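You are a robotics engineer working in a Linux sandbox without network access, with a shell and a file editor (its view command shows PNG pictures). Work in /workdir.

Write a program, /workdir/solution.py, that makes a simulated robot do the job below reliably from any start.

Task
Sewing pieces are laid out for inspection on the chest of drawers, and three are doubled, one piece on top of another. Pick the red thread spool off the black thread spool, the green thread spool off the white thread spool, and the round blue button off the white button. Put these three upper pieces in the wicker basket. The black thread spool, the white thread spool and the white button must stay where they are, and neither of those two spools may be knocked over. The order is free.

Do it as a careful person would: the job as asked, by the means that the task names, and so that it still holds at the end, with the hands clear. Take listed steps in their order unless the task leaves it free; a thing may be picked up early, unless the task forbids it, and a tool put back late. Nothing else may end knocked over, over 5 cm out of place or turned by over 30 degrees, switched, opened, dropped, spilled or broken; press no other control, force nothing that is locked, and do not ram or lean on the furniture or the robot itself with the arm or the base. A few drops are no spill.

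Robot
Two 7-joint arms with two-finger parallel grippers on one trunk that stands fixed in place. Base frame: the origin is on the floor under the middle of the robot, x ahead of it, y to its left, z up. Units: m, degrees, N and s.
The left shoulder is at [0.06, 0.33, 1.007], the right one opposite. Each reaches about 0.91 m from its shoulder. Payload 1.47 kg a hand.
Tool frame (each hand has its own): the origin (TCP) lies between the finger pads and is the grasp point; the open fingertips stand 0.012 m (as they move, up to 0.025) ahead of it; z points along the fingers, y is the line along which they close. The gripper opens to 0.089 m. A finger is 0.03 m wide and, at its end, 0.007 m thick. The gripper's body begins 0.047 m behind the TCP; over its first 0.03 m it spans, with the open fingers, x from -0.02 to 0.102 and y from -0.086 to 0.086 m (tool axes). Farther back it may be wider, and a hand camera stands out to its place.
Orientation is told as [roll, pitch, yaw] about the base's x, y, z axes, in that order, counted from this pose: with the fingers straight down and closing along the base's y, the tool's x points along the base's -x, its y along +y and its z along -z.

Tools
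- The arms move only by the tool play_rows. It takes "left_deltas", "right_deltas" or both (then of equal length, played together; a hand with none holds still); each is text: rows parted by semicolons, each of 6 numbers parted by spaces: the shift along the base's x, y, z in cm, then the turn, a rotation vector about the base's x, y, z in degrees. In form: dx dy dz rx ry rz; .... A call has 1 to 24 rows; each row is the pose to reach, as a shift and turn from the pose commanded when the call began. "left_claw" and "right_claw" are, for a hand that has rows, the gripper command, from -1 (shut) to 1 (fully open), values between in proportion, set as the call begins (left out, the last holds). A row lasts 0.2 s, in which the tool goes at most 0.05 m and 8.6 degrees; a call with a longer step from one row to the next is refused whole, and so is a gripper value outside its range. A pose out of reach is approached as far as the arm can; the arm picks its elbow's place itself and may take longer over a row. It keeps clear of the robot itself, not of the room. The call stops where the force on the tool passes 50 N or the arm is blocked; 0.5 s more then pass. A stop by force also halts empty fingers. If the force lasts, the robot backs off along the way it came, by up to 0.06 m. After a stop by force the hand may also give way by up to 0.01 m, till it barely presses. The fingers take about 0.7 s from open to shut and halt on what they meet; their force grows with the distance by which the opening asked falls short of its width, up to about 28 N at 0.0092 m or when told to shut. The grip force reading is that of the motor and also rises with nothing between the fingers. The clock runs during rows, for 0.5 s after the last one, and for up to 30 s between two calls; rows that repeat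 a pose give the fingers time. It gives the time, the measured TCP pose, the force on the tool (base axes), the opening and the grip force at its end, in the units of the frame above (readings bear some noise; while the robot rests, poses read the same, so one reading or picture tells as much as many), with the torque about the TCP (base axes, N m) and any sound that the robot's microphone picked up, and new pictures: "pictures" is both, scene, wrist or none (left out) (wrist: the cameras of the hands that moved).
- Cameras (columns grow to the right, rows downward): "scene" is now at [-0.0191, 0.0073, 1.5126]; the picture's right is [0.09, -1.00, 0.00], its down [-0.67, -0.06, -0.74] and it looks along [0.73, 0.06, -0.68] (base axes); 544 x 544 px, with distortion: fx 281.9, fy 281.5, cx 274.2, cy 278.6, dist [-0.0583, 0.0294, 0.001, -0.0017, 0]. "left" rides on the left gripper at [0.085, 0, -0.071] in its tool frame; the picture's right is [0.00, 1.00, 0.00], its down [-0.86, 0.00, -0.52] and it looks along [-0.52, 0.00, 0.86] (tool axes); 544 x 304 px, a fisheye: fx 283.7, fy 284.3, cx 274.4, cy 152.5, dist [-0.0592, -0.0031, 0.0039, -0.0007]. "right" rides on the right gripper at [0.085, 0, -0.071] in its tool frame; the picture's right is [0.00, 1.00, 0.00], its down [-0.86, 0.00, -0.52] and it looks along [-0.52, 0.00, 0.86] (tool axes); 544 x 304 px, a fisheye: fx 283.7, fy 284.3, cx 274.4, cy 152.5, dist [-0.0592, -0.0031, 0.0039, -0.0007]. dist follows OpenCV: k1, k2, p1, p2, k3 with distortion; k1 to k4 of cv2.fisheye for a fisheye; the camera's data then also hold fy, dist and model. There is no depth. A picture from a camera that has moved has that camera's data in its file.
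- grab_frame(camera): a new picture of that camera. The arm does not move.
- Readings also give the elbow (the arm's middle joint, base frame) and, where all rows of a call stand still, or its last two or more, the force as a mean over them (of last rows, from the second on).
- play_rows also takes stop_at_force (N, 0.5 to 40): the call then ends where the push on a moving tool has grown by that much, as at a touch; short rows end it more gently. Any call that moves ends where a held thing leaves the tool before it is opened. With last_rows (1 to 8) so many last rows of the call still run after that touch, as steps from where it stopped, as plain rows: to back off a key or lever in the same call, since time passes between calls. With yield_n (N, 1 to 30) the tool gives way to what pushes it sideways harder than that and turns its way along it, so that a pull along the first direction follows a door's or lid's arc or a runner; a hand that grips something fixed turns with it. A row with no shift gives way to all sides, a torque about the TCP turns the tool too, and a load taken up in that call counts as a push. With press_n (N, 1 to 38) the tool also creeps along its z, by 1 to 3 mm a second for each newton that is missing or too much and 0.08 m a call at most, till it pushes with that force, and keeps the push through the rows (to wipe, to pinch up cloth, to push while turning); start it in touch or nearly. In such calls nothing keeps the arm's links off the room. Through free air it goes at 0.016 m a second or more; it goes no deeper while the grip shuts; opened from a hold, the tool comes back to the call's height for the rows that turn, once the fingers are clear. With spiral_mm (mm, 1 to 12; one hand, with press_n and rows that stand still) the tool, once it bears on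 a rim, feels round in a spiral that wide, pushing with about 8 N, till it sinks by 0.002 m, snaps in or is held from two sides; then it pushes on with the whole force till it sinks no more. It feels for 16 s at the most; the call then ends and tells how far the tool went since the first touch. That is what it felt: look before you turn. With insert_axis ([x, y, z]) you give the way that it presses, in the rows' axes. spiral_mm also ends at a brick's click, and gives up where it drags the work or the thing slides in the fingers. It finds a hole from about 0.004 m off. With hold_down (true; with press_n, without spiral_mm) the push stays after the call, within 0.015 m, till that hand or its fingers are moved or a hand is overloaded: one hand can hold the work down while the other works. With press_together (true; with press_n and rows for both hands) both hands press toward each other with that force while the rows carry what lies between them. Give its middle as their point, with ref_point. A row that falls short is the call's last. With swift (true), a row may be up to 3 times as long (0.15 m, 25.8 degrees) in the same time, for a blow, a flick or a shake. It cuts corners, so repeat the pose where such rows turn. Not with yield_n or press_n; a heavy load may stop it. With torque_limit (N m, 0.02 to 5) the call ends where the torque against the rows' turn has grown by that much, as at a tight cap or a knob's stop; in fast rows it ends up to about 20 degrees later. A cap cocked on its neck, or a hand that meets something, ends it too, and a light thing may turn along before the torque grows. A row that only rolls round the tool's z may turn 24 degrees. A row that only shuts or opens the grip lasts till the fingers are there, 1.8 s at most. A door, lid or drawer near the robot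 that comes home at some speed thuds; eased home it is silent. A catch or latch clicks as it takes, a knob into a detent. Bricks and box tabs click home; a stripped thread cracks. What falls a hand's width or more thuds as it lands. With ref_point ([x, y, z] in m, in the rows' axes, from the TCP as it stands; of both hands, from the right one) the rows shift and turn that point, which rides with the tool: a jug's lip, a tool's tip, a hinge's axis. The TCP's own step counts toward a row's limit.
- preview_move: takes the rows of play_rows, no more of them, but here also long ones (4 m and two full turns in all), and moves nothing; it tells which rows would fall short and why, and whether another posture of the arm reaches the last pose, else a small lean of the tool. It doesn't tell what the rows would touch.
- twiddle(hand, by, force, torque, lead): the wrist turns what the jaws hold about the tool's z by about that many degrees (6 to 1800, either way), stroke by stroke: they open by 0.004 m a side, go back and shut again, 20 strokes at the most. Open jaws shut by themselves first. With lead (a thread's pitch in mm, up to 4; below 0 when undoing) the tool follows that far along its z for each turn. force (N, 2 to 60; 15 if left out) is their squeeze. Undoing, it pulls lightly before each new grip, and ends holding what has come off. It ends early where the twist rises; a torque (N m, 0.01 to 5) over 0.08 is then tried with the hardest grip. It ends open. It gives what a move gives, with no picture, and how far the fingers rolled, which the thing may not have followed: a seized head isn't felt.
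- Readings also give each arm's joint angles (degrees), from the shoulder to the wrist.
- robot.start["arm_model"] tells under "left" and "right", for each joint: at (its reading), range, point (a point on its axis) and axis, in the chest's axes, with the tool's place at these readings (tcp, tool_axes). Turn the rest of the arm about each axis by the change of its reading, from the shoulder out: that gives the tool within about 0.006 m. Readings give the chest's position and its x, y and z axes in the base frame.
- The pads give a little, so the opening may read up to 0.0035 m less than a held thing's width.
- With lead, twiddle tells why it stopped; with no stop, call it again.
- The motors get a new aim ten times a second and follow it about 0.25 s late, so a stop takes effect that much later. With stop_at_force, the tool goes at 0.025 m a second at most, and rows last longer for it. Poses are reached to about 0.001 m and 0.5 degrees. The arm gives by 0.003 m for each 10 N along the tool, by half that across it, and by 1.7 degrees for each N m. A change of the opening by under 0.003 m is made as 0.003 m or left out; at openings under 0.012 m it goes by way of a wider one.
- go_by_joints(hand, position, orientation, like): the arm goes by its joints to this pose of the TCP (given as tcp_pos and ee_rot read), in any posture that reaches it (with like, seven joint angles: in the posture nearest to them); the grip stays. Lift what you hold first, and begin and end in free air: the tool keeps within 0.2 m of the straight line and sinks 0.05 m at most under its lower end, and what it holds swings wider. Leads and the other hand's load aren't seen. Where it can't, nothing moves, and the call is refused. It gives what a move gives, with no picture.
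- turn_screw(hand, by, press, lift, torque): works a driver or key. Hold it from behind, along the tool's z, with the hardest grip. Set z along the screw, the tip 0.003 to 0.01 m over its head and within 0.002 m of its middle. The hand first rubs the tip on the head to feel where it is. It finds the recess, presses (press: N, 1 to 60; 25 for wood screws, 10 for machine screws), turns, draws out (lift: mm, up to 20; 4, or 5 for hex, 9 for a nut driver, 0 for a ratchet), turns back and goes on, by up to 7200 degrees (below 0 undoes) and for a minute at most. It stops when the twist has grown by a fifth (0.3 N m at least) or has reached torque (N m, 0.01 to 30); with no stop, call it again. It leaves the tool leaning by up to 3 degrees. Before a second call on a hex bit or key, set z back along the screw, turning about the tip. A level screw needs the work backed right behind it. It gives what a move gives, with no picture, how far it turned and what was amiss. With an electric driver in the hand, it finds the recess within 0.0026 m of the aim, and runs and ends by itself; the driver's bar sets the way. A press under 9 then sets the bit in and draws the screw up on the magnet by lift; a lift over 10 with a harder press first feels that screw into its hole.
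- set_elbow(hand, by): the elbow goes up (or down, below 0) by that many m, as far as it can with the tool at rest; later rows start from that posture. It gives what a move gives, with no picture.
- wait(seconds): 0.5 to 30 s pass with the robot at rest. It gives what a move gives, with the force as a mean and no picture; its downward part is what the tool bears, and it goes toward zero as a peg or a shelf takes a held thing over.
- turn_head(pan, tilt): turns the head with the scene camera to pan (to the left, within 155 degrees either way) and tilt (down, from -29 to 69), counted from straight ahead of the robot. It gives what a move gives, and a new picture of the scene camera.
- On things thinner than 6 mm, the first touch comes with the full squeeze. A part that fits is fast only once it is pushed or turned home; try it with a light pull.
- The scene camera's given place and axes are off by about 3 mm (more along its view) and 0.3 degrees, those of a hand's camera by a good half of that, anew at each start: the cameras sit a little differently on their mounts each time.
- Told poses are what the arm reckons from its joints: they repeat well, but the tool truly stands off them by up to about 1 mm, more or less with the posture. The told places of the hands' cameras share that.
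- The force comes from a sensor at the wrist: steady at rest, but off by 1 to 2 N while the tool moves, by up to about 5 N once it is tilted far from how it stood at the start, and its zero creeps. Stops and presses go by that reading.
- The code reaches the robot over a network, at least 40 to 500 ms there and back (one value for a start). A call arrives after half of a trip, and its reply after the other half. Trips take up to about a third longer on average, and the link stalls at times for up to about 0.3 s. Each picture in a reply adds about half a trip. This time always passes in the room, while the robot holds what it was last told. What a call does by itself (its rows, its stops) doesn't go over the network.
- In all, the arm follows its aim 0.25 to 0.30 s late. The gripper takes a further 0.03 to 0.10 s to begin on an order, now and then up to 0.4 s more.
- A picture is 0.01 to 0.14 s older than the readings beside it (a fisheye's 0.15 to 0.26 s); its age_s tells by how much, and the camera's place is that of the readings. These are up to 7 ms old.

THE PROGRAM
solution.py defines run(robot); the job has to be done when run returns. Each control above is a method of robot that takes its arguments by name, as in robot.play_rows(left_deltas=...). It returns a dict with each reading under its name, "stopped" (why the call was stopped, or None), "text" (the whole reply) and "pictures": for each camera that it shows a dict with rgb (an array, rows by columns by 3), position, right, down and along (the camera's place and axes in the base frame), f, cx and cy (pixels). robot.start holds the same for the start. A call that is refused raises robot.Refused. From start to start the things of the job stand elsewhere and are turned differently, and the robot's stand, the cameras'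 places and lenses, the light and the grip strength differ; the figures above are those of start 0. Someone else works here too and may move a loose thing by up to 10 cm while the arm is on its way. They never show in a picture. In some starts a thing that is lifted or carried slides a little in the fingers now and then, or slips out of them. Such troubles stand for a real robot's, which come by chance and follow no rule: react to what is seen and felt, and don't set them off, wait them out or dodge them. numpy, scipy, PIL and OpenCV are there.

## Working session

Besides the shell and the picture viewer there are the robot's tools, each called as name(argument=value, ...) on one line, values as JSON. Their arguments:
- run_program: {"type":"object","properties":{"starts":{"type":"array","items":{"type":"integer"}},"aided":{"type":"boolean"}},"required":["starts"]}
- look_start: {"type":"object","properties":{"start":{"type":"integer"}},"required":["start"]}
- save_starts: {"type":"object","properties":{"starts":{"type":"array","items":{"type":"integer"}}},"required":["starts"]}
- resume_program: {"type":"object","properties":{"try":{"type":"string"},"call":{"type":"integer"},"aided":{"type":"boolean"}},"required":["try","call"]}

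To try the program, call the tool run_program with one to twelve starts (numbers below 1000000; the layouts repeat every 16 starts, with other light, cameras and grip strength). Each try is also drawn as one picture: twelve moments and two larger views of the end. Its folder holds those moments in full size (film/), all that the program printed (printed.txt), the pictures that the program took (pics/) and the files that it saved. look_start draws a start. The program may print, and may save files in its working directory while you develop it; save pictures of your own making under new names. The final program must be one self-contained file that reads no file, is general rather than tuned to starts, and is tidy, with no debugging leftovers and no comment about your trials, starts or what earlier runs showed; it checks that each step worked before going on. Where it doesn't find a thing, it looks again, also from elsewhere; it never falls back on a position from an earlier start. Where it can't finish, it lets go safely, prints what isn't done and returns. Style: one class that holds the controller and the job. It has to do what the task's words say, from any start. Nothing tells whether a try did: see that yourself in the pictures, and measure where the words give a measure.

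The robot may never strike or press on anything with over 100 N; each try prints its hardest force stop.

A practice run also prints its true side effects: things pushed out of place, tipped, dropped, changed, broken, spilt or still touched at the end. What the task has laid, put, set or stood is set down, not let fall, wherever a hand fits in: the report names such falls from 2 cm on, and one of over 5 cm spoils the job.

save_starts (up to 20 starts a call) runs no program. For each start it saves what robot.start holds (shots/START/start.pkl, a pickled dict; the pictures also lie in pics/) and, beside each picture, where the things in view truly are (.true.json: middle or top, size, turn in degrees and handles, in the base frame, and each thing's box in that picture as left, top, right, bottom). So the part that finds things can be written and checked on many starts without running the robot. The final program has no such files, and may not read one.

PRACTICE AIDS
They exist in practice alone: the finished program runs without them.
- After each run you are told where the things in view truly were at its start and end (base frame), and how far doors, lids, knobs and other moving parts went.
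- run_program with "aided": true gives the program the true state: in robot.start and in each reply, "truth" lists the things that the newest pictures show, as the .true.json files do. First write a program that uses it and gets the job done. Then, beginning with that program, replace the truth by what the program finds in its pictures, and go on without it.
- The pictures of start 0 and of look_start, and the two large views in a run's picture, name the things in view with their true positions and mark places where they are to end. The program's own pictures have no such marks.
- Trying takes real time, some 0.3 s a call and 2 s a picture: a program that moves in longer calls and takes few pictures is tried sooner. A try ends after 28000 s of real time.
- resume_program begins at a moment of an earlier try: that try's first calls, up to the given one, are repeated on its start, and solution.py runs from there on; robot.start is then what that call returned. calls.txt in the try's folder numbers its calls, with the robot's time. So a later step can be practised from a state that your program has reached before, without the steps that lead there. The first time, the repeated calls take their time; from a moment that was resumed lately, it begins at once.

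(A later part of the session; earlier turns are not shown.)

```bash
cd /workdir && cmp solution.py dev/solution_033.py && wc -l solution.py && sed -n 1,330p solution.py
```

```text
916 solution.py
"""Lifts the upper piece off three doubled sewing pieces and sets each down in the wicker basket.

A hand's pose is (x, y, z, heading, tilt): its fingers lean from straight down by `tilt` degrees
toward `heading`, they close level, and the hand's camera rides on the far, upper side.
The basket's pose is (x, y, turn). The upper pieces go by their colours.
"""
import contextlib
import itertools

import cv2
import numpy as np
from scipy.ndimage import binary_erosion, binary_propagation
from scipy.optimize import minimize
from scipy.spatial.transform import Rotation

# The furniture and the things of the job (m).
TOP = 0.95
CHEST_X, CHEST_Y = (0.46, 0.94), (-0.60, 0.40)
WOOD_RATIOS = (0.59, -0.24)  # the chest's colour: the logarithms of red and of blue over green
SHELF_FRONT, SHELF_UNDERSIDE = 0.70, 1.385
SPOOL_RADIUS, SPOOL_HEIGHT = 0.014, 0.043
BUTTON_RADIUS, BUTTON_HEIGHT = 0.011, 0.0035
BASKET_RIM, BASKET_BASE = (0.130, 0.090), (0.110, 0.070)
RIM_LEVEL, PEG_LEVEL = TOP + 0.080, TOP + 0.018
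UPPER = {"blue": "blue button", "red": "red thread spool", "green": "green thread spool"}
LOWER = {"blue": "white button", "red": "black thread spool", "green": "white thread spool"}

# The robot.
FULL_OPENING, EMPTY = 0.0888, 0.0015
FINGER_HALF_WIDTH = 0.015
WRIST_LENGTH, WRIST_OFFSET, ARM_LENGTH = 0.247, 0.076, 0.640
FINGERS_DOWN = np.diag([-1.0, 1.0, -1.0])
PARK = {"left": (0.46, 0.33, 1.22, -35, 68), "right": (0.46, -0.37, 1.22, 32, 68)}
PARK_JOINTS = [14, -50, -22, 142, 42, 38, -66]
TRAVEL_LEVEL = RIM_LEVEL + 0.058

ROUNDS, ATTEMPTS = 16, 6


class SewingJob:
    def __init__(self, robot):
        self.robot = robot
        self.state = robot.start
        chest = np.array(robot.start["chest position"])
        self.shoulders = {hand: chest + robot.start["arm_model"][hand]["point"][0] for hand in PARK}
        self.cast = {}  # each camera's colour cast
        self.views = []  # the pictures taken since things were last touched
        self.basket = None
        self.basket_drawn = False  # whether it was drawn aside to make room
        self.clutter = None  # points on the other things that stand on the chest
        self.places = {}  # the middle of each upper piece that was found
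        self.stored = {}  # where in the basket each upper piece was last seen, in the basket's frame
        self.uncovered = {}  # the upper face of each lower piece that was laid bare
        self.load = None  # the piece between the fingers
        self.entries = {}  # the pose from which each hand last went down
        self.missed = {colour: [] for colour in UPPER}  # the headings of grasps that came to nothing

    # ------------------------------------------------------------------ the job

    def run(self):
        attempts = dict.fromkeys(UPPER, 0)
        self.unfold()
        for remaining in reversed(range(ROUNDS)):
            try:
                self.clear_hands()
                self.survey()
                waiting = [colour for colour in UPPER
                           if colour in self.places and colour not in self.stored and attempts[colour] < ATTEMPTS]
                if not (waiting and remaining):
                    break
                colour = min(waiting, key=lambda colour: attempts[colour] // 2)
                attempts[colour] += 1
                self.pick(colour)
                self.put_in_basket()
            except (RuntimeError, self.robot.Refused) as setback:
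                print(f"Setback: {setback}")
                self.views = []
        self.report()

    def report(self):
        faults = [f"the {UPPER[colour]} is not seen in the basket" for colour in UPPER if colour not in self.stored]
        faults += [f"the {LOWER[colour]} is not where it was" for colour, face in self.uncovered.items()
                   if self.is_bare(face)]
        print(f"Not done: {'; '.join(faults)}." if faults else "Done: all three upper pieces are in the basket.")

    def survey(self):
        """Finds the basket, the clutter and the pieces; looks from elsewhere for what it misses."""
        self.park()
        self.move_hands(PARK, pictures="both")
        overview = self.views[-3:]
        self.basket = self.find_basket(overview)
        if self.basket is None and not self.search(self.chest_viewpoints(), self.basket_shows):
            raise RuntimeError("the basket is not found")
        self.clutter = self.find_clutter(overview)
        self.places = {}
        if not self.pieces_show():
            self.search(self.viewpoints_over(self.basket[:2]) + self.chest_viewpoints(), self.pieces_show)

    def search(self, viewpoints, found):
        """Looks from one viewpoint after another till `found` says so, and parks the hands again."""
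        success = False
        for hand, pose in viewpoints:
            self.move_hands({**PARK, hand: pose}, pictures="wrist")
            success = found()
            if success:
                break
        self.park()
        return success

    def viewpoints_over(self, point):
        """The poses, with room and within reach, from which the nearer hand's camera looks down on a point."""
        hand = "left" if point[1] > -0.05 else "right"
        poses = [self.shifted(np.array([*point[:2], RIM_LEVEL + 0.16, self.bearing(hand, point) + turn, 50]), back=0.08)
                 for turn in (0, 35, -35)]
        return [(hand, pose) for pose in poses
                if self.spare_reach(hand, pose) > 0 and self.room(pose, FULL_OPENING, self.obstacles()) > 0.02]

    @staticmethod
    def chest_viewpoints():
        return [("left", (0.60, 0.25, 1.20, -10, 55)), ("left", (0.52, 0.05, 1.20, -20, 45)),
                ("right", (0.52, -0.20, 1.20, 10, 45)), ("right", (0.60, -0.38, 1.20, 0, 55))]

    def basket_shows(self):
        self.basket = self.find_basket(self.views[-2:])
        return self.basket is not None

    def pieces_show(self):
        """Updates the places of the upper pieces; tells whether all are accounted for."""
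        for colour in UPPER.keys() - self.places.keys():
            place = self.find_in_basket(colour)
            if place is not None:
                self.stored[colour] = self.to_basket(place)
            elif colour not in self.stored:
                place = self.find_on_chest(colour)
            if place is not None:
                self.places[colour] = place
        return len(self.stored.keys() | self.places.keys()) == len(UPPER)

    def pick(self, colour):
        """Goes over a piece, measures it from there, grips it and lifts it."""
        piece = self.piece_at(colour, self.places[colour])
        if colour != "blue" and not piece["stacked"]:
            self.search(self.viewpoints_over(piece["middle"]),
                        lambda: self.measure_lying(piece) or self.measure_upright(piece, 0.018))
        hand, grasp = self.plan_grasp(piece)
        if grasp is None:
            self.make_room(piece)
            raise RuntimeError(f"no hand can bring the {UPPER[colour]} to the basket from where it lies")
        self.missed[colour].append(grasp[3])
        self.travel(hand, self.hover(hand, grasp), self.opening(piece, grasp))
        if self.basket_shift(self.find_basket(self.views[-2:], otherwise=self.basket)) > 0.025:
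            raise RuntimeError("the basket was moved")
        grasp = self.aim(piece, grasp, 0.018)
        grasp = (self.grip_button if colour == "blue" else self.grip_spool)(hand, piece, grasp)
        self.lift(hand, piece, grasp)
        self.missed[colour] = []

    def make_room(self, piece):
        """Draws the basket by its far wall 3 cm away from a piece that has fallen close to it, but only once."""
        local = self.to_basket(piece["middle"])
        outside = np.abs(local) - BASKET_RIM
        if self.basket_drawn or outside.max() > 0.07:
            return
        away = -np.sign(local) * (outside == outside.max())
        spots = [self.from_basket(self.basket, away * np.add(BASKET_RIM, beyond)) for beyond in (-0.05, 0.005)]
        start, end = (np.array([*spot, RIM_LEVEL, self.bearing("left", spots[0]), 30]) for spot in spots)
        self.travel("left", self.at_level(start, TRAVEL_LEVEL), 0.0)
        self.lower("left", start)
        self.basket_drawn = True
        self.play({"left": end}, step=0.004, touch=10.0)
        self.move("left", start, step=0.02)

    def grip_button(self, hand, piece, grasp):
        """Touches the chest astride the button, and closes the fingers at the right height as counted from there."""
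        opening = self.opening(piece, grasp)
        expected = TOP + self.finger_depth(grasp[4], opening)
        self.lower(hand, self.at_level(grasp, expected + 0.012), pictures="wrist")
        if not self.measure_standing(dict(piece), 0.008):
            raise RuntimeError("the blue button is no longer there")
        if not self.touch_down(hand, self.at_level(grasp, expected - 0.005), 2.5):
            raise RuntimeError("the fingers did not reach the chest")
        error = self.pose(hand)[2] - expected
        if abs(error) > 0.002:
            raise RuntimeError("the fingers met something beside the button")
        grasp = self.shifted(grasp, up=error)
        for _ in range(ATTEMPTS):
            self.move(hand, grasp, opening={hand: opening})
            self.close_on(hand, piece, grasp)
            if abs(self.pose(hand)[2] - grasp[2]) < 0.0005 or not piece["stacked"]:
                break
        return grasp

    def grip_spool(self, hand, piece, grasp):
        """Measures the spool once more from close by, and closes the fingers on it."""
        lying = piece["turn"] is not None
        self.lower(hand, self.withdrawn(grasp, 0.035 if lying else 0), pictures="wrist")
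        grasp = self.aim(piece, grasp, 0.008)
        if not lying:
            self.move(hand, grasp, step=0.005)
        elif self.touch_down(hand, grasp, 2.5, step=0.004) and self.pose(hand)[2] > grasp[2] + 0.004:
            raise RuntimeError(f"the fingers met something beside the {UPPER[piece['colour']]}")
        self.close_on(hand, piece, grasp)
        return grasp

    def close_on(self, hand, piece, grasp):
        """Shuts the fingers and checks the width of what they hold; a button may be caught by its faces."""
        width = self.width(piece, grasp)
        self.grip(hand, 0.0)
        least = EMPTY if piece["colour"] == "blue" else width - 0.005
        if not least < self.state[hand + "_gripper_width"] < width + 0.005:
            self.grip(hand, self.opening(piece, grasp))
            raise RuntimeError(f"the fingers did not close on the {UPPER[piece['colour']]}")

    def lift(self, hand, piece, grasp):
        """Lifts the gripped piece; checks that it is held and that the one under it stayed."""
        colour = piece["colour"]
        self.load = dict(piece, hand=hand, grasp=grasp, width=self.state[hand + "_gripper_width"])
        del self.places[colour]
        if piece["stacked"]:
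            self.uncovered.setdefault(colour, piece["middle"] - [0, 0, piece["height"] / 2])
        self.move(hand, self.shifted(grasp, up=0.015), step=0.005)
        self.move(hand, self.hover(hand, grasp), step=0.025, pictures="wrist")
        self.check_load()
        if colour == "blue" and piece["stacked"] and self.is_bare(self.uncovered[colour]):
            raise RuntimeError("the white button came along")

    def put_in_basket(self):
        """Carries the load over the basket, lowers it till it touches and lets go."""
        load, hand, blocked = self.load, self.load["hand"], []
        for _ in range(ATTEMPTS):
            drop = self.plan_drop(hand, load, load["grasp"], blocked)[1]
            if drop is None:
                break
            over = self.at_level(drop, TRAVEL_LEVEL)
            self.travel(hand, over, load["width"])
            self.check_load()
            if not self.basket_is_in_place(hand, over):
                continue
            if not self.touch_down(hand, self.shifted(drop, up=0.012), 3.0, step=0.005):
                self.touch_down(hand, self.shifted(drop, up=-0.012), 1.5)
            self.check_load()
            if self.pose(hand)[2] < drop[2] + 0.018:
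                self.let_go()
                self.move(hand, over, step=0.02, pictures="wrist")
                return
            blocked.append(drop[:2])
            self.move(hand, over, step=0.02)
        raise RuntimeError(f"no way into the basket is found for the {UPPER[load['colour']]}")

    def basket_is_in_place(self, hand, over):
        """Measures the basket again from over it, or else from farther back; tells whether it is where it was."""
        seen = self.find_basket(self.views[-2:])
        if seen is None:
            viewpoint = self.shifted(np.array([*over[:4], 50]), back=0.06, up=0.04)
            self.move_hands({**PARK, hand: viewpoint}, pictures="wrist")
            self.basket = self.find_basket(self.views[-2:], otherwise=self.basket)
            return False
        if self.basket_shift(seen) > 0.014:
            self.basket = seen
            return False
        return True

    def is_loaded(self):
        load = self.load
        return load is not None and self.state[load["hand"] + "_gripper_width"] > max(load["width"] - 0.007, EMPTY)

    def check_load(self):
        if not self.is_loaded():
            raise RuntimeError(f"the {UPPER[self.load['colour']]} slipped out of the fingers")

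    def let_go(self):
        self.grip(self.load["hand"], self.load["width"] + 0.014)
        self.load = None

    def clear_hands(self):
        """Brings the hands up the way they came, and puts back what one of them still holds."""
        self.rise()
        if self.is_loaded():
            hand, grasp = self.load["hand"], self.load["grasp"]
            self.travel(hand, self.hover(hand, grasp), self.load["width"])
            if not self.touch_down(hand, self.shifted(grasp, up=0.015), 3.0, step=0.005):
                self.touch_down(hand, self.shifted(grasp, up=-0.002), 1.5)
            self.let_go()
            self.rise()
        self.load = None

    def rise(self):
        for hand, entry in self.entries.items():
            if self.pose(hand)[2] < TRAVEL_LEVEL - 0.005:
                self.play({hand: entry}, step=0.02)

    # ------------------------------------------------------------------ planning

    def piece_at(self, colour, place):
        """Describes the piece at this place as an upright cylinder; one that lies is later given a turn."""
        if colour == "blue":
            radius, height = BUTTON_RADIUS, BUTTON_HEIGHT
            stacked = np.hypot(*(place - self.uncovered.get(colour, place))[:2]) < BUTTON_RADIUS
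        else:
            radius, height, stacked = SPOOL_RADIUS, SPOOL_HEIGHT, place[2] > TOP + SPOOL_HEIGHT
        middle = np.array([*place[:2], TOP + height * (1.5 if stacked else 0.5)])
        return dict(colour=colour, middle=middle, radius=radius, height=height, stacked=stacked, turn=None)

    @staticmethod
    def circle(radius, count=16):
        angles = np.linspace(0, 2 * np.pi, count, endpoint=False)
        return radius * np.c_[np.cos(angles), np.sin(angles), np.zeros(count)]

    def rims(self, piece):
        """Points round the two ends of a piece."""
        points = np.vstack([self.circle(piece["radius"]) + [0, 0, end * piece["height"]] for end in (-0.5, 0.5)])
        if piece["turn"] is not None:
            points = Rotation.from_euler("yz", [90, piece["turn"]], degrees=True).apply(points)
        return piece["middle"] + points

    def width(self, piece, pose):
        """The piece's size along the line on which the fingers close."""
        end_to_end = piece["turn"] is not None and 45 < (pose[3] - piece["turn"]) % 180 < 135
        return piece["height"] if end_to_end else 2 * piece["radius"]

    def opening(self, piece, pose):
        return self.width(piece, pose) + (0.012 if piece["colour"] == "blue" else 0.022)

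    def grasp_pose(self, piece, heading, tilt):
        """The pose in which the closed pads hold the piece and nothing under it."""
        pose = np.array([*piece["middle"], heading, tilt])
        if piece["colour"] != "blue" and piece["turn"] is None:
            return self.shifted(pose, up=SPOOL_HEIGHT / 2 - 0.005)
        width, sin, cos = self.width(piece, pose), np.sin(np.radians(tilt)), np.cos(np.radians(tilt))
        if piece["turn"] is not None:
```

```bash
cd /workdir && sed -n 331,640p solution.py
```

```text
            pose[2] = TOP + 0.002 + self.finger_depth(tilt, width)
            return self.shifted(pose, back=(pose[2] - piece["middle"][2]) * sin / cos)
        # The fingertips' edge passes the button's middle at about the level of its underside.
        edge = piece["middle"][2] - BUTTON_HEIGHT / 2 + 0.0002
        lowest = TOP + (0.0004 if piece["stacked"] else -0.0002)
        to_corner = min(max(edge - lowest, 0.0009) / sin, FINGER_HALF_WIDTH)
        pose[2] = max(edge - to_corner * sin, lowest) + self.finger_depth(tilt, width)
        return self.shifted(pose, back=self.finger_reach(width) * sin - (FINGER_HALF_WIDTH - to_corner) * cos)

    def withdrawn(self, grasp, rise):
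        """The grasp drawn up by so much, roughly along the fingers."""
        return self.shifted(grasp, back=rise * np.tan(np.radians(min(grasp[4], 28))), up=rise)

    def hover(self, hand, grasp):
        """The pose from which the hand looks down on a piece and goes for it; tilted further if the arm needs that."""
        pose = self.withdrawn(grasp, TRAVEL_LEVEL - grasp[2])
        while self.spare_reach(hand, pose) < 0.02 and pose[4] < grasp[4] + 20:
            pose[4] += 2
        return pose

    def plan_grasp(self, piece):
        """The hand and pose, if any, that take the piece with the most room and can also bring it into the basket."""
        obstacles, missed = self.obstacles(without=piece), self.missed[piece["colour"]]
        if piece["colour"] == "blue":
            tilts, liked, leeway = (2, 4, 6, 8, 12, 16, 20, 25, 30, 35), 2, 4 if piece["stacked"] else 1.5
        else:
            tilts, liked, leeway = range(15, 56, 5), 35 if piece["turn"] is None else 20, 10
        best = np.inf, None, None
        for hand in PARK:
            bearing = self.bearing(hand, piece["middle"])
            options = []
            for turn, tilt in itertools.product(np.arange(-90, 91, 10), tilts):
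                askew = 0 if piece["turn"] is None else abs((bearing + turn - piece["turn"] + 45) % 90 - 45)
                grasp = self.grasp_pose(piece, bearing + turn, tilt)
                hover = self.hover(hand, grasp)
                spare = min(self.spare_reach(hand, grasp), self.spare_reach(hand, hover))
                if spare > 0 and askew < 20:
                    again = sum(abs((grasp[3] - heading + 90) % 180 - 90) < 15 for heading in missed)
                    cost = self.strain(spare, turn) + abs(tilt - liked) / leeway + (askew / 7) ** 2 + 6 * again
                    way = [grasp, *np.linspace(self.shifted(grasp, up=0.015), hover, 5)]
                    options.append((cost, way, self.opening(piece, grasp)))
            cost, grasp = self.best_option(options, obstacles)
            if grasp is not None:
                cost += self.plan_drop(hand, piece, grasp)[0] + (2 if hand == "right" else 0)
                if cost < best[0]:
                    best = cost, hand, grasp
        return best[1:]

    def plan_drop(self, hand, piece, grasp, blocked=()):
        """The cost and the pose of the best place to set the piece down in the basket."""
        obstacles, width = self.obstacles(without=piece), self.width(piece, grasp)
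        held = (self.rims(piece) - grasp[:3]) @ self.tool_axes(grasp)
        taken = [self.from_basket(self.basket, local) for local in self.stored.values()] + list(blocked)
        upright = piece["colour"] != "blue" and piece["turn"] is None
        turns, tilts = (-70, -50, -30, -15, 0, 15, 30, 50, 70), (10, 15, 20, 25, 30, 35, 42, 50)
        options = []
        for along, across in itertools.product((-0.06, -0.045, -0.025, 0, 0.025, 0.045, 0.06), (-0.03, 0, 0.03)):
            spot = self.from_basket(self.basket, np.array([along, across]))
            if any(np.hypot(*(spot - other)) < 0.035 for other in taken):
                continue
            if piece["colour"] == "blue":
                spot_cost = np.hypot(along, across) / 0.05
            else:
                near, middle = (np.hypot(*(point - self.shoulders[hand][:2])) for point in (spot, self.basket[:2]))
                spot_cost = abs(abs(along) - 0.05) / 0.04 + (0.06 + middle - near) / 0.08
            for turn, tilt in itertools.product(turns, tilts):
                pose = np.array([0, 0, 0, self.bearing(hand, spot) + turn, tilt], float)
                hanging = held @ self.tool_axes(pose).T
                pose[:2] = spot - hanging.mean(axis=0)[:2]
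                pose[2] = PEG_LEVEL + max(-hanging[:, 2].min(), self.finger_depth(tilt, width))
                over = self.at_level(pose, TRAVEL_LEVEL)
                spare = self.spare_reach(hand, over)
                if spare > 0:
                    lean = (grasp[4] - tilt) / (12 if upright else 25)
                    cost = spot_cost + self.strain(spare, turn) + lean ** 2
                    options.append((cost, np.linspace(pose, over, 4), width + 0.014))
        return self.best_option(options, obstacles)

    def best_option(self, options, obstacles):
        """Of options (cost, poses on the way, opening), the least cost with crowding added, and its first pose."""
        best = np.inf, None
        for cost, way, opening in sorted(options, key=lambda option: option[0]):
            if cost >= best[0]:
                break
            crowding = 0
            for pose in way:
                if cost + crowding < best[0]:
                    crowding = max(crowding, self.crowding(self.room(pose, opening, obstacles)))
            if cost + crowding < best[0]:
                best = cost + crowding, way[0]
        return best

    def plan_way(self, start, goal, opening):
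        """A pose to go by, so that the hand has room and its load does not pass over a spool."""
        obstacles = self.obstacles()
        spools = [top for top in self.spool_tops() if self.load and not self.over_basket(top)
                  and np.hypot(*(top - self.load["middle"])[:2]) > SPOOL_RADIUS]
        options = []
        for share, back in [(1, 0), *itertools.product((0.25, 0.5), (0.03, 0.06, 0.09))]:
            via = start + share * (goal - start) - [back, 0, 0, 0, 0]
            poses = np.vstack([np.linspace(start, via, 9), np.linspace(via, goal, 9)])
            room = min(self.room(pose, opening, obstacles) for pose in poses)
            aside = min([np.hypot(*(poses[:, :2] - top[:2]).T).min() for top in spools], default=1)
            cost = (max(0.015 - room, 0) / 0.003) ** 2 + (max(0.045 - aside, 0) / 0.01) ** 2 + back / 0.04
            if not back or via[0] > CHEST_X[0] + 0.08:
                options.append((cost, via))
        return min(options, key=lambda option: option[0])[1]

    @staticmethod
    def crowding(room):
        return (max(0.022 - room, 0) / 0.005) ** 2 if room > 0.003 else np.inf

    @staticmethod
    def strain(spare, turn):
        return (max(0.025 - spare, 0) / 0.015) ** 2 + (turn / 30) ** 2

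    def spool_tops(self):
        tops = [place + [0, 0, SPOOL_HEIGHT / 2] for colour, place in self.places.items() if colour != "blue"]
        return tops + [face for colour, face in self.uncovered.items() if colour != "blue"]

    def obstacles(self, without=None):
        """Points on the basket's walls, the shelf, the clutter and the pieces, save one piece and what is under it."""
        things = [self.clutter]
        things += [self.circle(SPOOL_RADIUS + 0.002) + [*top[:2], level]
                   for top in self.spool_tops() for level in np.arange(top[2], TOP, -0.01)]
        if "blue" in self.uncovered:
            things.append(self.circle(BUTTON_RADIUS / 3) + self.uncovered["blue"])
        things = np.vstack(things)
        if without:
            own = without["radius"] + 0.008 if without["turn"] is None else without["height"] * 0.7
            things = things[np.hypot(*(things - without["middle"])[:, :2].T) > own]
        walls = [self.basket_outline(self.basket, share, inset)
                 for share in np.linspace(0.1, 1, 10) for inset in (0, 0.012)]
        shelf = list(itertools.product((SHELF_FRONT, SHELF_FRONT + 0.04), np.arange(*CHEST_Y, 0.02), [SHELF_UNDERSIDE]))
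        return np.vstack([things, *walls, shelf])

    def hand_boxes(self, opening):
        """One half of the hand as boxes (least and greatest corner) in its tool frame."""
        half, tip = opening / 2, self.finger_reach(opening)
        return np.array([
            [(-0.015, half, tip - 0.015), (0.015, half + 0.007, tip)],  # fingertip
            [(-0.016, half, tip - 0.040), (0.016, half + 0.014, tip - 0.015)],  # finger
            [(-0.018, half, tip - 0.056), (0.018, half + 0.025, tip - 0.040)],  # knuckle
            [(-0.020, 0, tip - 0.066), (0.020, half + 0.040, tip - 0.056)],  # linkage
            [(-0.020, 0, tip - 0.100), (0.020, half + 0.052, tip - 0.066)],  # linkage
            [(-0.038, 0, -0.160), (0.038, 0.054, -0.062)],  # body
            [(-0.060, 0, -0.125), (-0.030, 0.020, -0.078)],  # box on its back
            [(0.030, 0, -0.125), (0.110, 0.020, -0.047)],  # camera
            [(-0.045, 0, -0.290), (0.045, 0.060, -0.150)],  # wrist
            [(-0.120, 0, -0.295), (0, 0.070, -0.200)],  # end of the forearm
            [(-0.015, 0, -0.035), (0.015, half, 0.020)],  # between the fingers
        ])

    def room(self, pose, opening, obstacles):
        """The least distance between the hand and the obstacles, up to a few centimetres."""
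        boxes = self.hand_boxes(opening)
        local = (obstacles - pose[:3]) @ self.tool_axes(pose)
        local[:, 1] = np.abs(local[:, 1])
        local = local[np.all((local > boxes.min(axis=(0, 1)) - 0.03) & (local < boxes.max(axis=(0, 1)) + 0.03), axis=1)]
        gaps = np.maximum(np.maximum(boxes[:, :1] - local, local - boxes[:, 1:]), 0)
        return np.sqrt((gaps ** 2).sum(axis=2).min(initial=0.03 ** 2))

    def spare_reach(self, hand, pose):
        along = self.tool_axes(pose)[:, 2]
        arm = pose[:3] - WRIST_LENGTH * along - self.shoulders[hand]
        across = np.sqrt(arm @ arm - (arm @ along) ** 2)
        return ARM_LENGTH - np.hypot(arm @ along, across - WRIST_OFFSET)

    def bearing(self, hand, point):
        x, y = point[:2] - self.shoulders[hand][:2]
        return np.degrees(np.arctan2(y, x))

    @staticmethod
    def finger_reach(opening):
        """How far the fingertips stand ahead of the TCP: they swing on 5 cm links."""
        return np.sqrt(0.05 ** 2 - (opening / 2 - 0.01) ** 2) - 0.0249

    def finger_depth(self, tilt, opening):
        """How far the fingers' lowest corner lies under the TCP."""
        tilt = np.radians(tilt)
        return self.finger_reach(opening) * np.cos(tilt) + FINGER_HALF_WIDTH * np.sin(tilt)

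    @staticmethod
    def shifted(pose, back=0.0, up=0.0):
        heading = np.radians(pose[3])
        return pose + [-back * np.cos(heading), -back * np.sin(heading), up, 0, 0]

    @staticmethod
    def at_level(pose, level):
        return np.array([*pose[:2], level, *pose[3:]])

    @staticmethod
    def tool_axes(pose):
        (cos, level), (sin, lean) = np.cos(np.radians(pose[3:])), np.sin(np.radians(pose[3:]))
        return np.array([[cos * level, sin, cos * lean], [sin * level, -cos, sin * lean], [lean, 0, -level]])

    # ------------------------------------------------------------------ pictures

    def develop(self, camera, reply):
        """Makes a view of a picture: log colour ratios, balanced by the chest's wood, and what the hands hide."""
        view = dict(reply["pictures"][camera], camera=camera)
        logs = np.log(cv2.GaussianBlur(view["rgb"].astype(np.float32), (0, 0), 0.7) + 6)
        red, blue = logs[..., 0] - logs[..., 1], logs[..., 2] - logs[..., 1]
        if camera not in self.cast:
            grid = np.array(list(itertools.product(np.arange(*CHEST_X, 0.01), np.arange(*CHEST_Y, 0.01), [TOP])))
            reds, blues = self.sample(view, red, grid), self.sample(view, blue, grid)
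            wood = (reds > 0.35) & (reds + blues > 0.15)
            self.cast[camera] = np.zeros(2)
            if wood.sum() > 200:
                self.cast[camera] = np.median([reds[wood], blues[wood]], axis=1) - WOOD_RATIOS
        hidden = np.zeros(red.shape, np.uint8)
        for hand in PARK:
            boxes = self.hand_boxes(self.state[hand + "_gripper_width"])[:4 if hand == camera else -1]
            for box, side in itertools.product(boxes, (1, -1)):
                corners = np.array(list(itertools.product(*box.T))) * [1, side, 1]
                corners = self.state[hand + "_tcp_pos"] + corners @ self.measured_axes(hand).T
                if np.all((corners - view["position"]) @ view["along"] > 0.01):
                    cv2.fillConvexPoly(hidden, self.silhouette(view, corners), 1)
        red_cast, blue_cast = self.cast[camera]
        return dict(view, logs=logs, red=red - red_cast, blue=blue - blue_cast, hidden=hidden > 0)

    @staticmethod
    def lens(view):
        matrix = np.array([[view["f"], 0, view["cx"]], [0, view["fy"], view["cy"]], [0, 0, 1.0]])
        return matrix, np.array(view["dist"], float), np.array([view["right"], view["down"], view["along"]], float)

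    def project(self, view, points):
        matrix, distortion, axes = self.lens(view)
        local = (np.reshape(points, (-1, 1, 3)) - view["position"]) @ axes.T
        local[..., 2] = np.maximum(local[..., 2], 1e-3)
        model = cv2.fisheye if view["model"] == "fisheye" else cv2
        pixels = model.projectPoints(local, np.zeros(3), np.zeros(3), matrix, distortion)[0]
        return pixels.reshape(np.shape(points)[:-1] + (2,))

    def ray(self, view, pixel):
        matrix, distortion, axes = self.lens(view)
        model = cv2.fisheye if view["model"] == "fisheye" else cv2
        direction = np.append(model.undistortPoints(np.array([[pixel]], float), matrix, distortion), 1) @ axes
        return direction / np.linalg.norm(direction)

    @staticmethod
    def at_height(origin, direction, level):
        return origin + direction * (level - origin[2]) / min(direction[2], -1e-6)

    def sample(self, view, image, points):
        """What an image that belongs to a view shows at these points of the room; 0 outside the picture."""
        pixels = self.project(view, points).astype(np.float32).reshape(len(points), -1, 2)
        values = cv2.remap(image.astype(np.float32), pixels, None, cv2.INTER_LINEAR)
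        return values.reshape(points.shape[:-1] + image.shape[2:])

    def silhouette(self, view, points):
        return cv2.convexHull(np.round(self.project(view, points)).astype(np.int32))

    @staticmethod
    def level_grid(centre, cells, cell):
        steps = np.arange(-cells, cells + 1) * cell
        return centre + np.dstack([*np.meshgrid(steps, steps, indexing="ij"), np.zeros((len(steps),) * 2)])

    @staticmethod
    def mask(view, colour):
        red, blue = view["red"], view["blue"]
        if colour == "wood":
            return (red > 0.36) & (red < 0.85) & (red + blue > 0.12)
        if colour == "red":
            return red > 0.95
        if colour == "green":
            return (red < -0.12) & (blue < -0.25)
        if colour == "bluish":  # what is left of blue in a shadow
            return (blue > 0.025) & ~view["hidden"]
        return (blue - red > 0.25) & (blue > 0.12)

    # ------------------------------------------------------------------ finding the pieces

    def sightings(self, view, colour):
        """The patches of a colour in a view, as (camera position, direction, solid angle)."""
        mask = self.mask(view, colour).astype(np.uint8)
        mask = cv2.morphologyEx(mask, cv2.MORPH_CLOSE, np.ones((3, 3), np.uint8))
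        _, _, stats, centres = cv2.connectedComponentsWithStats(mask)
        return [(np.array(view["position"]), self.ray(view, centre), area / view["f"] ** 2)
                for area, centre in zip(stats[1:, cv2.CC_STAT_AREA], centres[1:]) if area >= 8]

    @staticmethod
    def meeting_point(sightings):
        projectors = [np.eye(3) - np.outer(direction, direction) for _, direction, _ in sightings]
        return np.linalg.solve(sum(projectors), sum(p @ s[0] for p, s in zip(projectors, sightings)))

    def find_on_chest(self, colour):
        """Where patches of the piece's colour and size in two or more views meet over the chest, or None."""
        if colour == "blue":
            levels, largest, wanted = (TOP - 0.004, TOP + 0.014), 650e-6, 170e-6
        else:
            levels, largest, wanted = (TOP + 0.008, TOP + 2 * SPOOL_HEIGHT), 1500e-6, 330e-6
        seen = [self.sightings(view, colour) for view in self.views]

        def match(point, sighting):
            origin, direction, angle = sighting
            distance = (point - origin) @ direction
            miss, area = np.linalg.norm(point - origin - distance * direction), angle * distance ** 2
            return (miss, area) if miss < 0.008 + 0.005 * distance and wanted / 4 < area < largest else None

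        best = 0, None
        for first, second in itertools.combinations(seen, 2):
            for pair in itertools.product(first, second):
                if abs(pair[0][1] @ pair[1][1]) > np.cos(np.radians(12)):
                    continue
                point = self.meeting_point(pair)
                if not (self.over_chest(point) and all(match(point, sighting) for sighting in pair)):
                    continue
                support = [sighting for view in seen for sighting in view if match(point, sighting)]
                misses, areas = np.array([match(point, sighting) for sighting in support]).T
```

```bash
cd /workdir && sed -n 641,920p solution.py
```

```text
                point = self.meeting_point(support)
                score = np.sum(1 - misses / 0.02)
                if levels[0] < point[2] < levels[1] and areas.max() > wanted and score > best[0]:
                    best = score, point
        return best[1]

    def find_in_basket(self, colour):
        """Where the largest patch of the piece's colour lies that is seen down through the basket's mouth, or None."""
        level, least = (PEG_LEVEL, 40e-6) if colour == "blue" else (PEG_LEVEL + 0.018, 120e-6)
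        best = least, None
        for view in self.views:
            for origin, direction, angle in self.sightings(view, colour):
                place = self.at_height(origin, direction, level)
                area = angle * np.sum((place - origin) ** 2)
                through_mouth = self.over_basket(self.at_height(origin, direction, RIM_LEVEL))
                if direction[2] < -0.55 and through_mouth and area > best[0]:
                    best = area, place
        return best[1]

    @staticmethod
    def over_chest(point):
        return CHEST_X[0] < point[0] < CHEST_X[1] and CHEST_Y[0] < point[1] < CHEST_Y[1]

    def is_bare(self, face):
        """Whether a view shows the chest's wood where this face of a piece should be."""
        return any(self.sample(view, self.mask(view, "wood") & ~view["hidden"], face + self.circle(0.006)).mean() > 0.7
                   for view in self.views)

    def closest_view(self, point):
        return min(self.views[-2:][::-1], key=lambda view: np.linalg.norm(point - view["position"]))

    def aim(self, piece, grasp, span):
        """Measures the piece in a close view and returns the grasp moved onto it."""
        turn = piece["turn"]
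        if not (self.measure_standing(piece, span) if turn is None else self.measure_lying(piece)):
            raise RuntimeError(f"the {UPPER[piece['colour']]} is not where it was seen")
        change = 0 if turn is None else (piece["turn"] - turn + 90) % 180 - 90
        if abs(change) > 20:
            raise RuntimeError(f"the {UPPER[piece['colour']]} has rolled")
        return self.grasp_pose(piece, grasp[3] + change, grasp[4])

    def measure_standing(self, piece, span):
        """Measures an upright spool or the button, which may stand on its edge; tells whether it is there."""
        if self.measure_upright(piece, span):
            return True
        points = self.patch(piece, "bluish") if piece["colour"] == "blue" and not piece["stacked"] else []
        if not 50 < len(points) < 450:
            return False
        piece["middle"] = self.at_level(points.mean(axis=0), piece["middle"][2])
        return True

    def measure_upright(self, piece, span):
        """Moves the piece's middle under the best level circle of its size nearby; tells whether there is one."""
        cell, radius, face = 0.0005, piece["radius"], piece["middle"] + [0, 0, piece["height"] / 2]
        view, shifts, cells = self.closest_view(face), int(span / cell), int((span + radius + 0.003) / cell)
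        grid = self.level_grid(face, cells, cell)
        logs, bluish = self.sample(view, view["logs"], grid), self.sample(view, self.mask(view, "bluish"), grid)

        def window(patch, offset):
            row, column = cells - shifts + np.round(offset[:2] / cell).astype(int)
            return patch[row:row + 2 * shifts + 1, column:column + 2 * shifts + 1]

        contrasts = [np.linalg.norm(window(logs, way * (radius - 0.001)) - window(logs, way * (radius + 0.001)), axis=2)
                     for way in self.circle(1, 48)]
        score = np.tanh(np.array(contrasts) / 0.6).mean(axis=0)
        if piece["colour"] == "blue":
            score *= np.mean([window(bluish, offset) for offset in self.circle(0.007)], axis=0) > 0.4
        if score.max() < 0.35:
            return False
        shift = (np.array(np.unravel_index(score.argmax(), score.shape)) - shifts) * cell
        piece["middle"] = piece["middle"] + [*shift, 0]
        return True

    def patch(self, piece, colour):
        """The largest patch of a colour near the piece, as points 1 mm apart at the level of its axis if it lies."""
        middle = self.at_level(piece["middle"], TOP + piece["radius"])
        view, grid = self.closest_view(middle), self.level_grid(middle, 40, 0.001)
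        coloured = (self.sample(view, self.mask(view, colour), grid) > 0.5).astype(np.uint8)
        _, labels = cv2.connectedComponents(cv2.morphologyEx(coloured, cv2.MORPH_CLOSE, np.ones((7, 7), np.uint8)))
        return grid[labels == np.bincount(labels[labels > 0], minlength=2)[1:].argmax() + 1]

    def measure_lying(self, piece):
        """Takes the middle and turn of a spool whose thread shows from above; tells whether it does."""
        points = self.patch(piece, piece["colour"])
        if len(points) < 450:
            return False
        x, y = np.linalg.eigh(np.cov(points[:, :2].T))[1][:, 1]
        piece.update(middle=points.mean(axis=0), turn=np.degrees(np.arctan2(y, x)))
        return True

    # ------------------------------------------------------------------ finding the basket and the clutter

    @staticmethod
    def from_basket(basket, local):
        cos, sin = np.cos(np.radians(basket[2])), np.sin(np.radians(basket[2]))
        return basket[:2] + local @ np.array([[cos, sin], [-sin, cos]])

    def to_basket(self, point):
        return self.from_basket(np.array([0, 0, -self.basket[2]]), point[:2] - self.basket[:2])

    def basket_outline(self, basket, share=1.0, inset=0.0):
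        """Points round the basket's wall, at a share of its height."""
        half = np.array(BASKET_BASE) + share * np.subtract(BASKET_RIM, BASKET_BASE) - inset
        circle = self.circle(1, 96)[:, :2]
        local = half * circle / (circle ** 10).sum(axis=1, keepdims=True) ** 0.1
        return np.c_[self.from_basket(basket, local), np.full(len(local), TOP + share * (RIM_LEVEL - TOP))]

    def basket_shift(self, basket):
        """How far the ends of a basket in this pose lie from where they were."""
        turn = (basket[2] - self.basket[2] + 90) % 180 - 90
        return np.hypot(np.linalg.norm(basket[:2] - self.basket[:2]), np.radians(turn) * BASKET_RIM[0])

    def over_basket(self, point):
        mouth = self.basket_outline(self.basket, inset=0.010)[:, :2].astype(np.float32)
        return cv2.pointPolygonTest(mouth, (float(point[0]), float(point[1])), False) > 0

    def basket_mask(self, view, basket, margin=0.0):
        shell = [self.basket_outline(basket, share, inset - margin)[::2]
                 for share, inset in ((0, 0), (0.92, 0), (1, 0.005))]
        inside = np.zeros(view["red"].shape, np.uint8)
        return cv2.fillConvexPoly(inside, self.silhouette(view, np.vstack(shell)), 1) > 0

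    @staticmethod
    def wicker(view):
        """+1 where a view shows rough, straw-coloured stuff, -1 where something else, 0 behind the hands."""
        light = view["logs"].mean(axis=2)
        rough = cv2.GaussianBlur(np.abs(light - cv2.GaussianBlur(light, (0, 0), 2.5)), (0, 0), 3) > 0.035
        straw = (cv2.GaussianBlur(view["blue"], (0, 0), 1.2) < -0.33) & (view["red"] > 0.05) & (view["red"] < 0.42)
        disc = cv2.getStructuringElement(cv2.MORPH_ELLIPSE, (9, 9))
        mask = cv2.morphologyEx((straw & rough).astype(np.uint8), cv2.MORPH_CLOSE, disc)
        return np.where(view["hidden"], 0, cv2.morphologyEx(mask, cv2.MORPH_OPEN, disc).astype(np.int8) * 2 - 1)

    def find_basket(self, views, otherwise=None):
        """The basket's pose whose silhouette covers the wicker in the views best, if it does so well."""
        maps = [self.wicker(view) for view in views]
        scales = [((view["position"][2] - RIM_LEVEL) / view["along"][2] / view["f"]) ** 2 for view in views]

        def covered(basket):
            """The wicker's and the other things' area within the silhouettes, in square metres."""
            shown = [signs[self.basket_mask(view, basket)] for view, signs in zip(views, maps)]
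            return np.dot(scales, [[np.count_nonzero(signs > 0), np.count_nonzero(signs < 0)] for signs in shown])

        def misfit(basket):
            return covered(basket) @ [-1, 1]

        seeds = [] if self.basket is None else [self.basket]
        for view, signs in zip(views, maps):
            _, _, stats, centres = cv2.connectedComponentsWithStats((signs > 0).astype(np.uint8))
            for centre in centres[1:][stats[1:, cv2.CC_STAT_AREA] > 800]:
                point = self.at_height(np.array(view["position"]), self.ray(view, centre), TOP + 0.05)
                if self.over_chest(point):
                    seeds += [np.array([*point[:2], turn]) for turn in range(0, 180, 30)]
        fits = [minimize(misfit, seed, method="Nelder-Mead", options=dict(
            initial_simplex=seed + np.vstack([np.zeros(3), np.diag([0.02, 0.02, 12])]), maxfev=90))
            for seed in sorted(seeds, key=misfit)[:3]]
        if not fits:
            return otherwise
        basket = min(fits, key=lambda fit: fit.fun).x
        wicker, other = covered(basket)
        return basket if wicker > 0.011 and other < 0.3 * wicker else otherwise

    def find_clutter(self, views):
        """Points on what rises from the chest, or juts out low over it, as far as no view shows wood through it."""
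        axes = np.arange(*CHEST_X, 0.008), np.arange(*CHEST_Y, 0.008), TOP + np.arange(0.004, 0.23, 0.012)
        grid = np.stack(np.meshgrid(*axes, indexing="ij"), axis=-1)
        wood, other = 0, 0
        for view in views:
            shown = ~(view["hidden"] | self.basket_mask(view, self.basket, margin=0.01))
            wood = wood + (self.sample(view, self.mask(view, "wood") & shown, grid) > 0.5)
            other = other + (self.sample(view, ~self.mask(view, "wood") & shown, grid[:, :, :3]) > 0.5)
        bare = np.flatnonzero((wood[..., 0] >= 2).sum(axis=0) > 10)
        on_chest = np.isin(np.arange(len(axes[1])), np.arange(bare.min(initial=999) + 1, bare.max(initial=0)))
        solid = np.logical_and.accumulate(wood == 0, axis=2) & (other[..., :1] >= 2) & on_chest[:, None]
        solid[..., 0] &= solid[..., 1]
        jutting = np.zeros_like(solid)
        jutting[..., 1:3] = (other[..., 1:] == len(views)) & on_chest[:, None]
        solid = binary_propagation(solid, mask=solid | jutting)
        return grid[solid & ~binary_erosion(solid)]

    # ------------------------------------------------------------------ moving

    def measured_axes(self, hand):
        return Rotation.from_euler("xyz", self.state[hand + "_ee_rot"], degrees=True).as_matrix() @ FINGERS_DOWN

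    def pose(self, hand):
        """The measured pose; the heading counts from the side through which the wrist can turn."""
        axes = self.measured_axes(hand)
        heading = np.arctan2(axes[0, 1], -axes[1, 1])
        tilt = np.arctan2(axes[0, 2] * np.cos(heading) + axes[1, 2] * np.sin(heading), -axes[2, 2])
        least = -240 if hand == "left" else -120
        return np.array([*self.state[hand + "_tcp_pos"], (np.degrees(heading) - least) % 360 + least, np.degrees(tilt)])

    def note(self, reply):
        self.state = reply
        self.views += [self.develop(camera, reply) for camera in reply["pictures"]]

    def play(self, goals, step=0.04, opening=None, pictures=None, touch=None):
        """Moves the hands straight to their goal poses; returns why they were stopped, or None."""
        while True:
            ways = {hand: np.array(goal) - self.pose(hand) for hand, goal in goals.items()}
            needed = int(np.ceil(max(max(np.linalg.norm(way[:3]) / step, np.linalg.norm(way[3:]) / 7, 1)
                                     for way in ways.values())))
            count = min(needed, 22)
            arguments = {} if touch is None else {"stop_at_force": touch}
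            for hand, way in ways.items():
                start, axes = self.pose(hand), self.measured_axes(hand)
                rows = []
                for share in np.arange(1, count + 1) / needed:
                    turn = Rotation.from_matrix(self.tool_axes(start + share * way) @ axes.T).as_rotvec(degrees=True)
                    rows.append(" ".join(f"{value:.3f}" for value in (*(100 * share * way[:3]), *turn)))
                arguments[hand + "_deltas"] = ";".join(rows + rows[-1:] * (2 if pictures else 1))
            for hand, width in (opening or {}).items():
                arguments[hand + "_claw"] = self.claw(width)
            if pictures and count == needed:
                arguments["pictures"] = pictures
            self.note(self.robot.play_rows(**arguments))
            stuck = all(np.linalg.norm(goals[hand][:3] - self.pose(hand)[:3]) > np.linalg.norm(way[:3]) - step
                        for hand, way in ways.items())
            if self.state["stopped"] or count == needed or stuck:
                return self.state["stopped"]

    def move_hands(self, goals, **options):
        stopped = self.play(goals, **options)
        if stopped:
            raise RuntimeError(stopped)
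        for hand, goal in goals.items():
            error = np.abs(self.pose(hand) - goal)
            if error[:3].max() > 0.004 or error[3:].max() > 3:
                raise RuntimeError(f"the {hand} hand did not get to where it was sent")

    def move(self, hand, goal, **options):
        self.move_hands({hand: goal}, **options)

    def travel(self, hand, goal, opening):
        """Takes one hand across the chest, and a picture with each hand when it is there."""
        step, opening_order = (0.03, None) if self.load else (0.04, {hand: opening})
        via = self.plan_way(self.pose(hand), goal, opening)
        if not np.allclose(via, goal):
            self.move(hand, via, step=step, opening=opening_order)
        self.move_hands({**PARK, hand: goal}, step=step, opening=opening_order, pictures="wrist")
        self.entries[hand] = goal

    def lower(self, hand, goal, pictures=None):
        """Moves the hand down to a pose, ready to stop at anything in its way."""
        self.move(hand, goal, step=0.005, touch=4.0, pictures=pictures)

    def touch_down(self, hand, goal, force, step=0.0015):
        """Moves the hand gently toward a pose; tells whether it was stopped before."""
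        return self.play({hand: goal}, step=step, touch=force) is not None

    @staticmethod
    def claw(opening):
        return float(np.clip(2 * opening / FULL_OPENING - 1, -1, 1))

    def grip(self, hand, opening):
        self.views = []
        rows = ";".join(["0 0 0 0 0 0"] * 4)
        self.note(self.robot.play_rows(**{hand + "_deltas": rows, hand + "_claw": self.claw(opening)}))

    def park(self):
        """Takes the open hands beside the chest, and an elbow that has wandered back to its usual place."""
        self.move_hands(PARK, opening=dict.fromkeys(PARK, FULL_OPENING))
        for hand in PARK:
            if abs(self.state[hand + "_joint angles"][0] - PARK_JOINTS[0]) > 18:
                with contextlib.suppress(self.robot.Refused):
                    self.note(self.robot.go_by_joints(hand=hand, position=self.state[hand + "_tcp_pos"],
                                                      orientation=self.state[hand + "_ee_rot"], like=PARK_JOINTS))

    def unfold(self):
        """Takes the hands apart, halfway round to their working posture, and turns the head to the chest."""
        self.play({"left": (0.38, 0.30, 1.24, -100, 0), "right": (0.38, -0.34, 1.24, 100, 0)})
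        self.robot.turn_head(pan=0, tilt=38)


def run(robot):
    SewingJob(robot).run()
```

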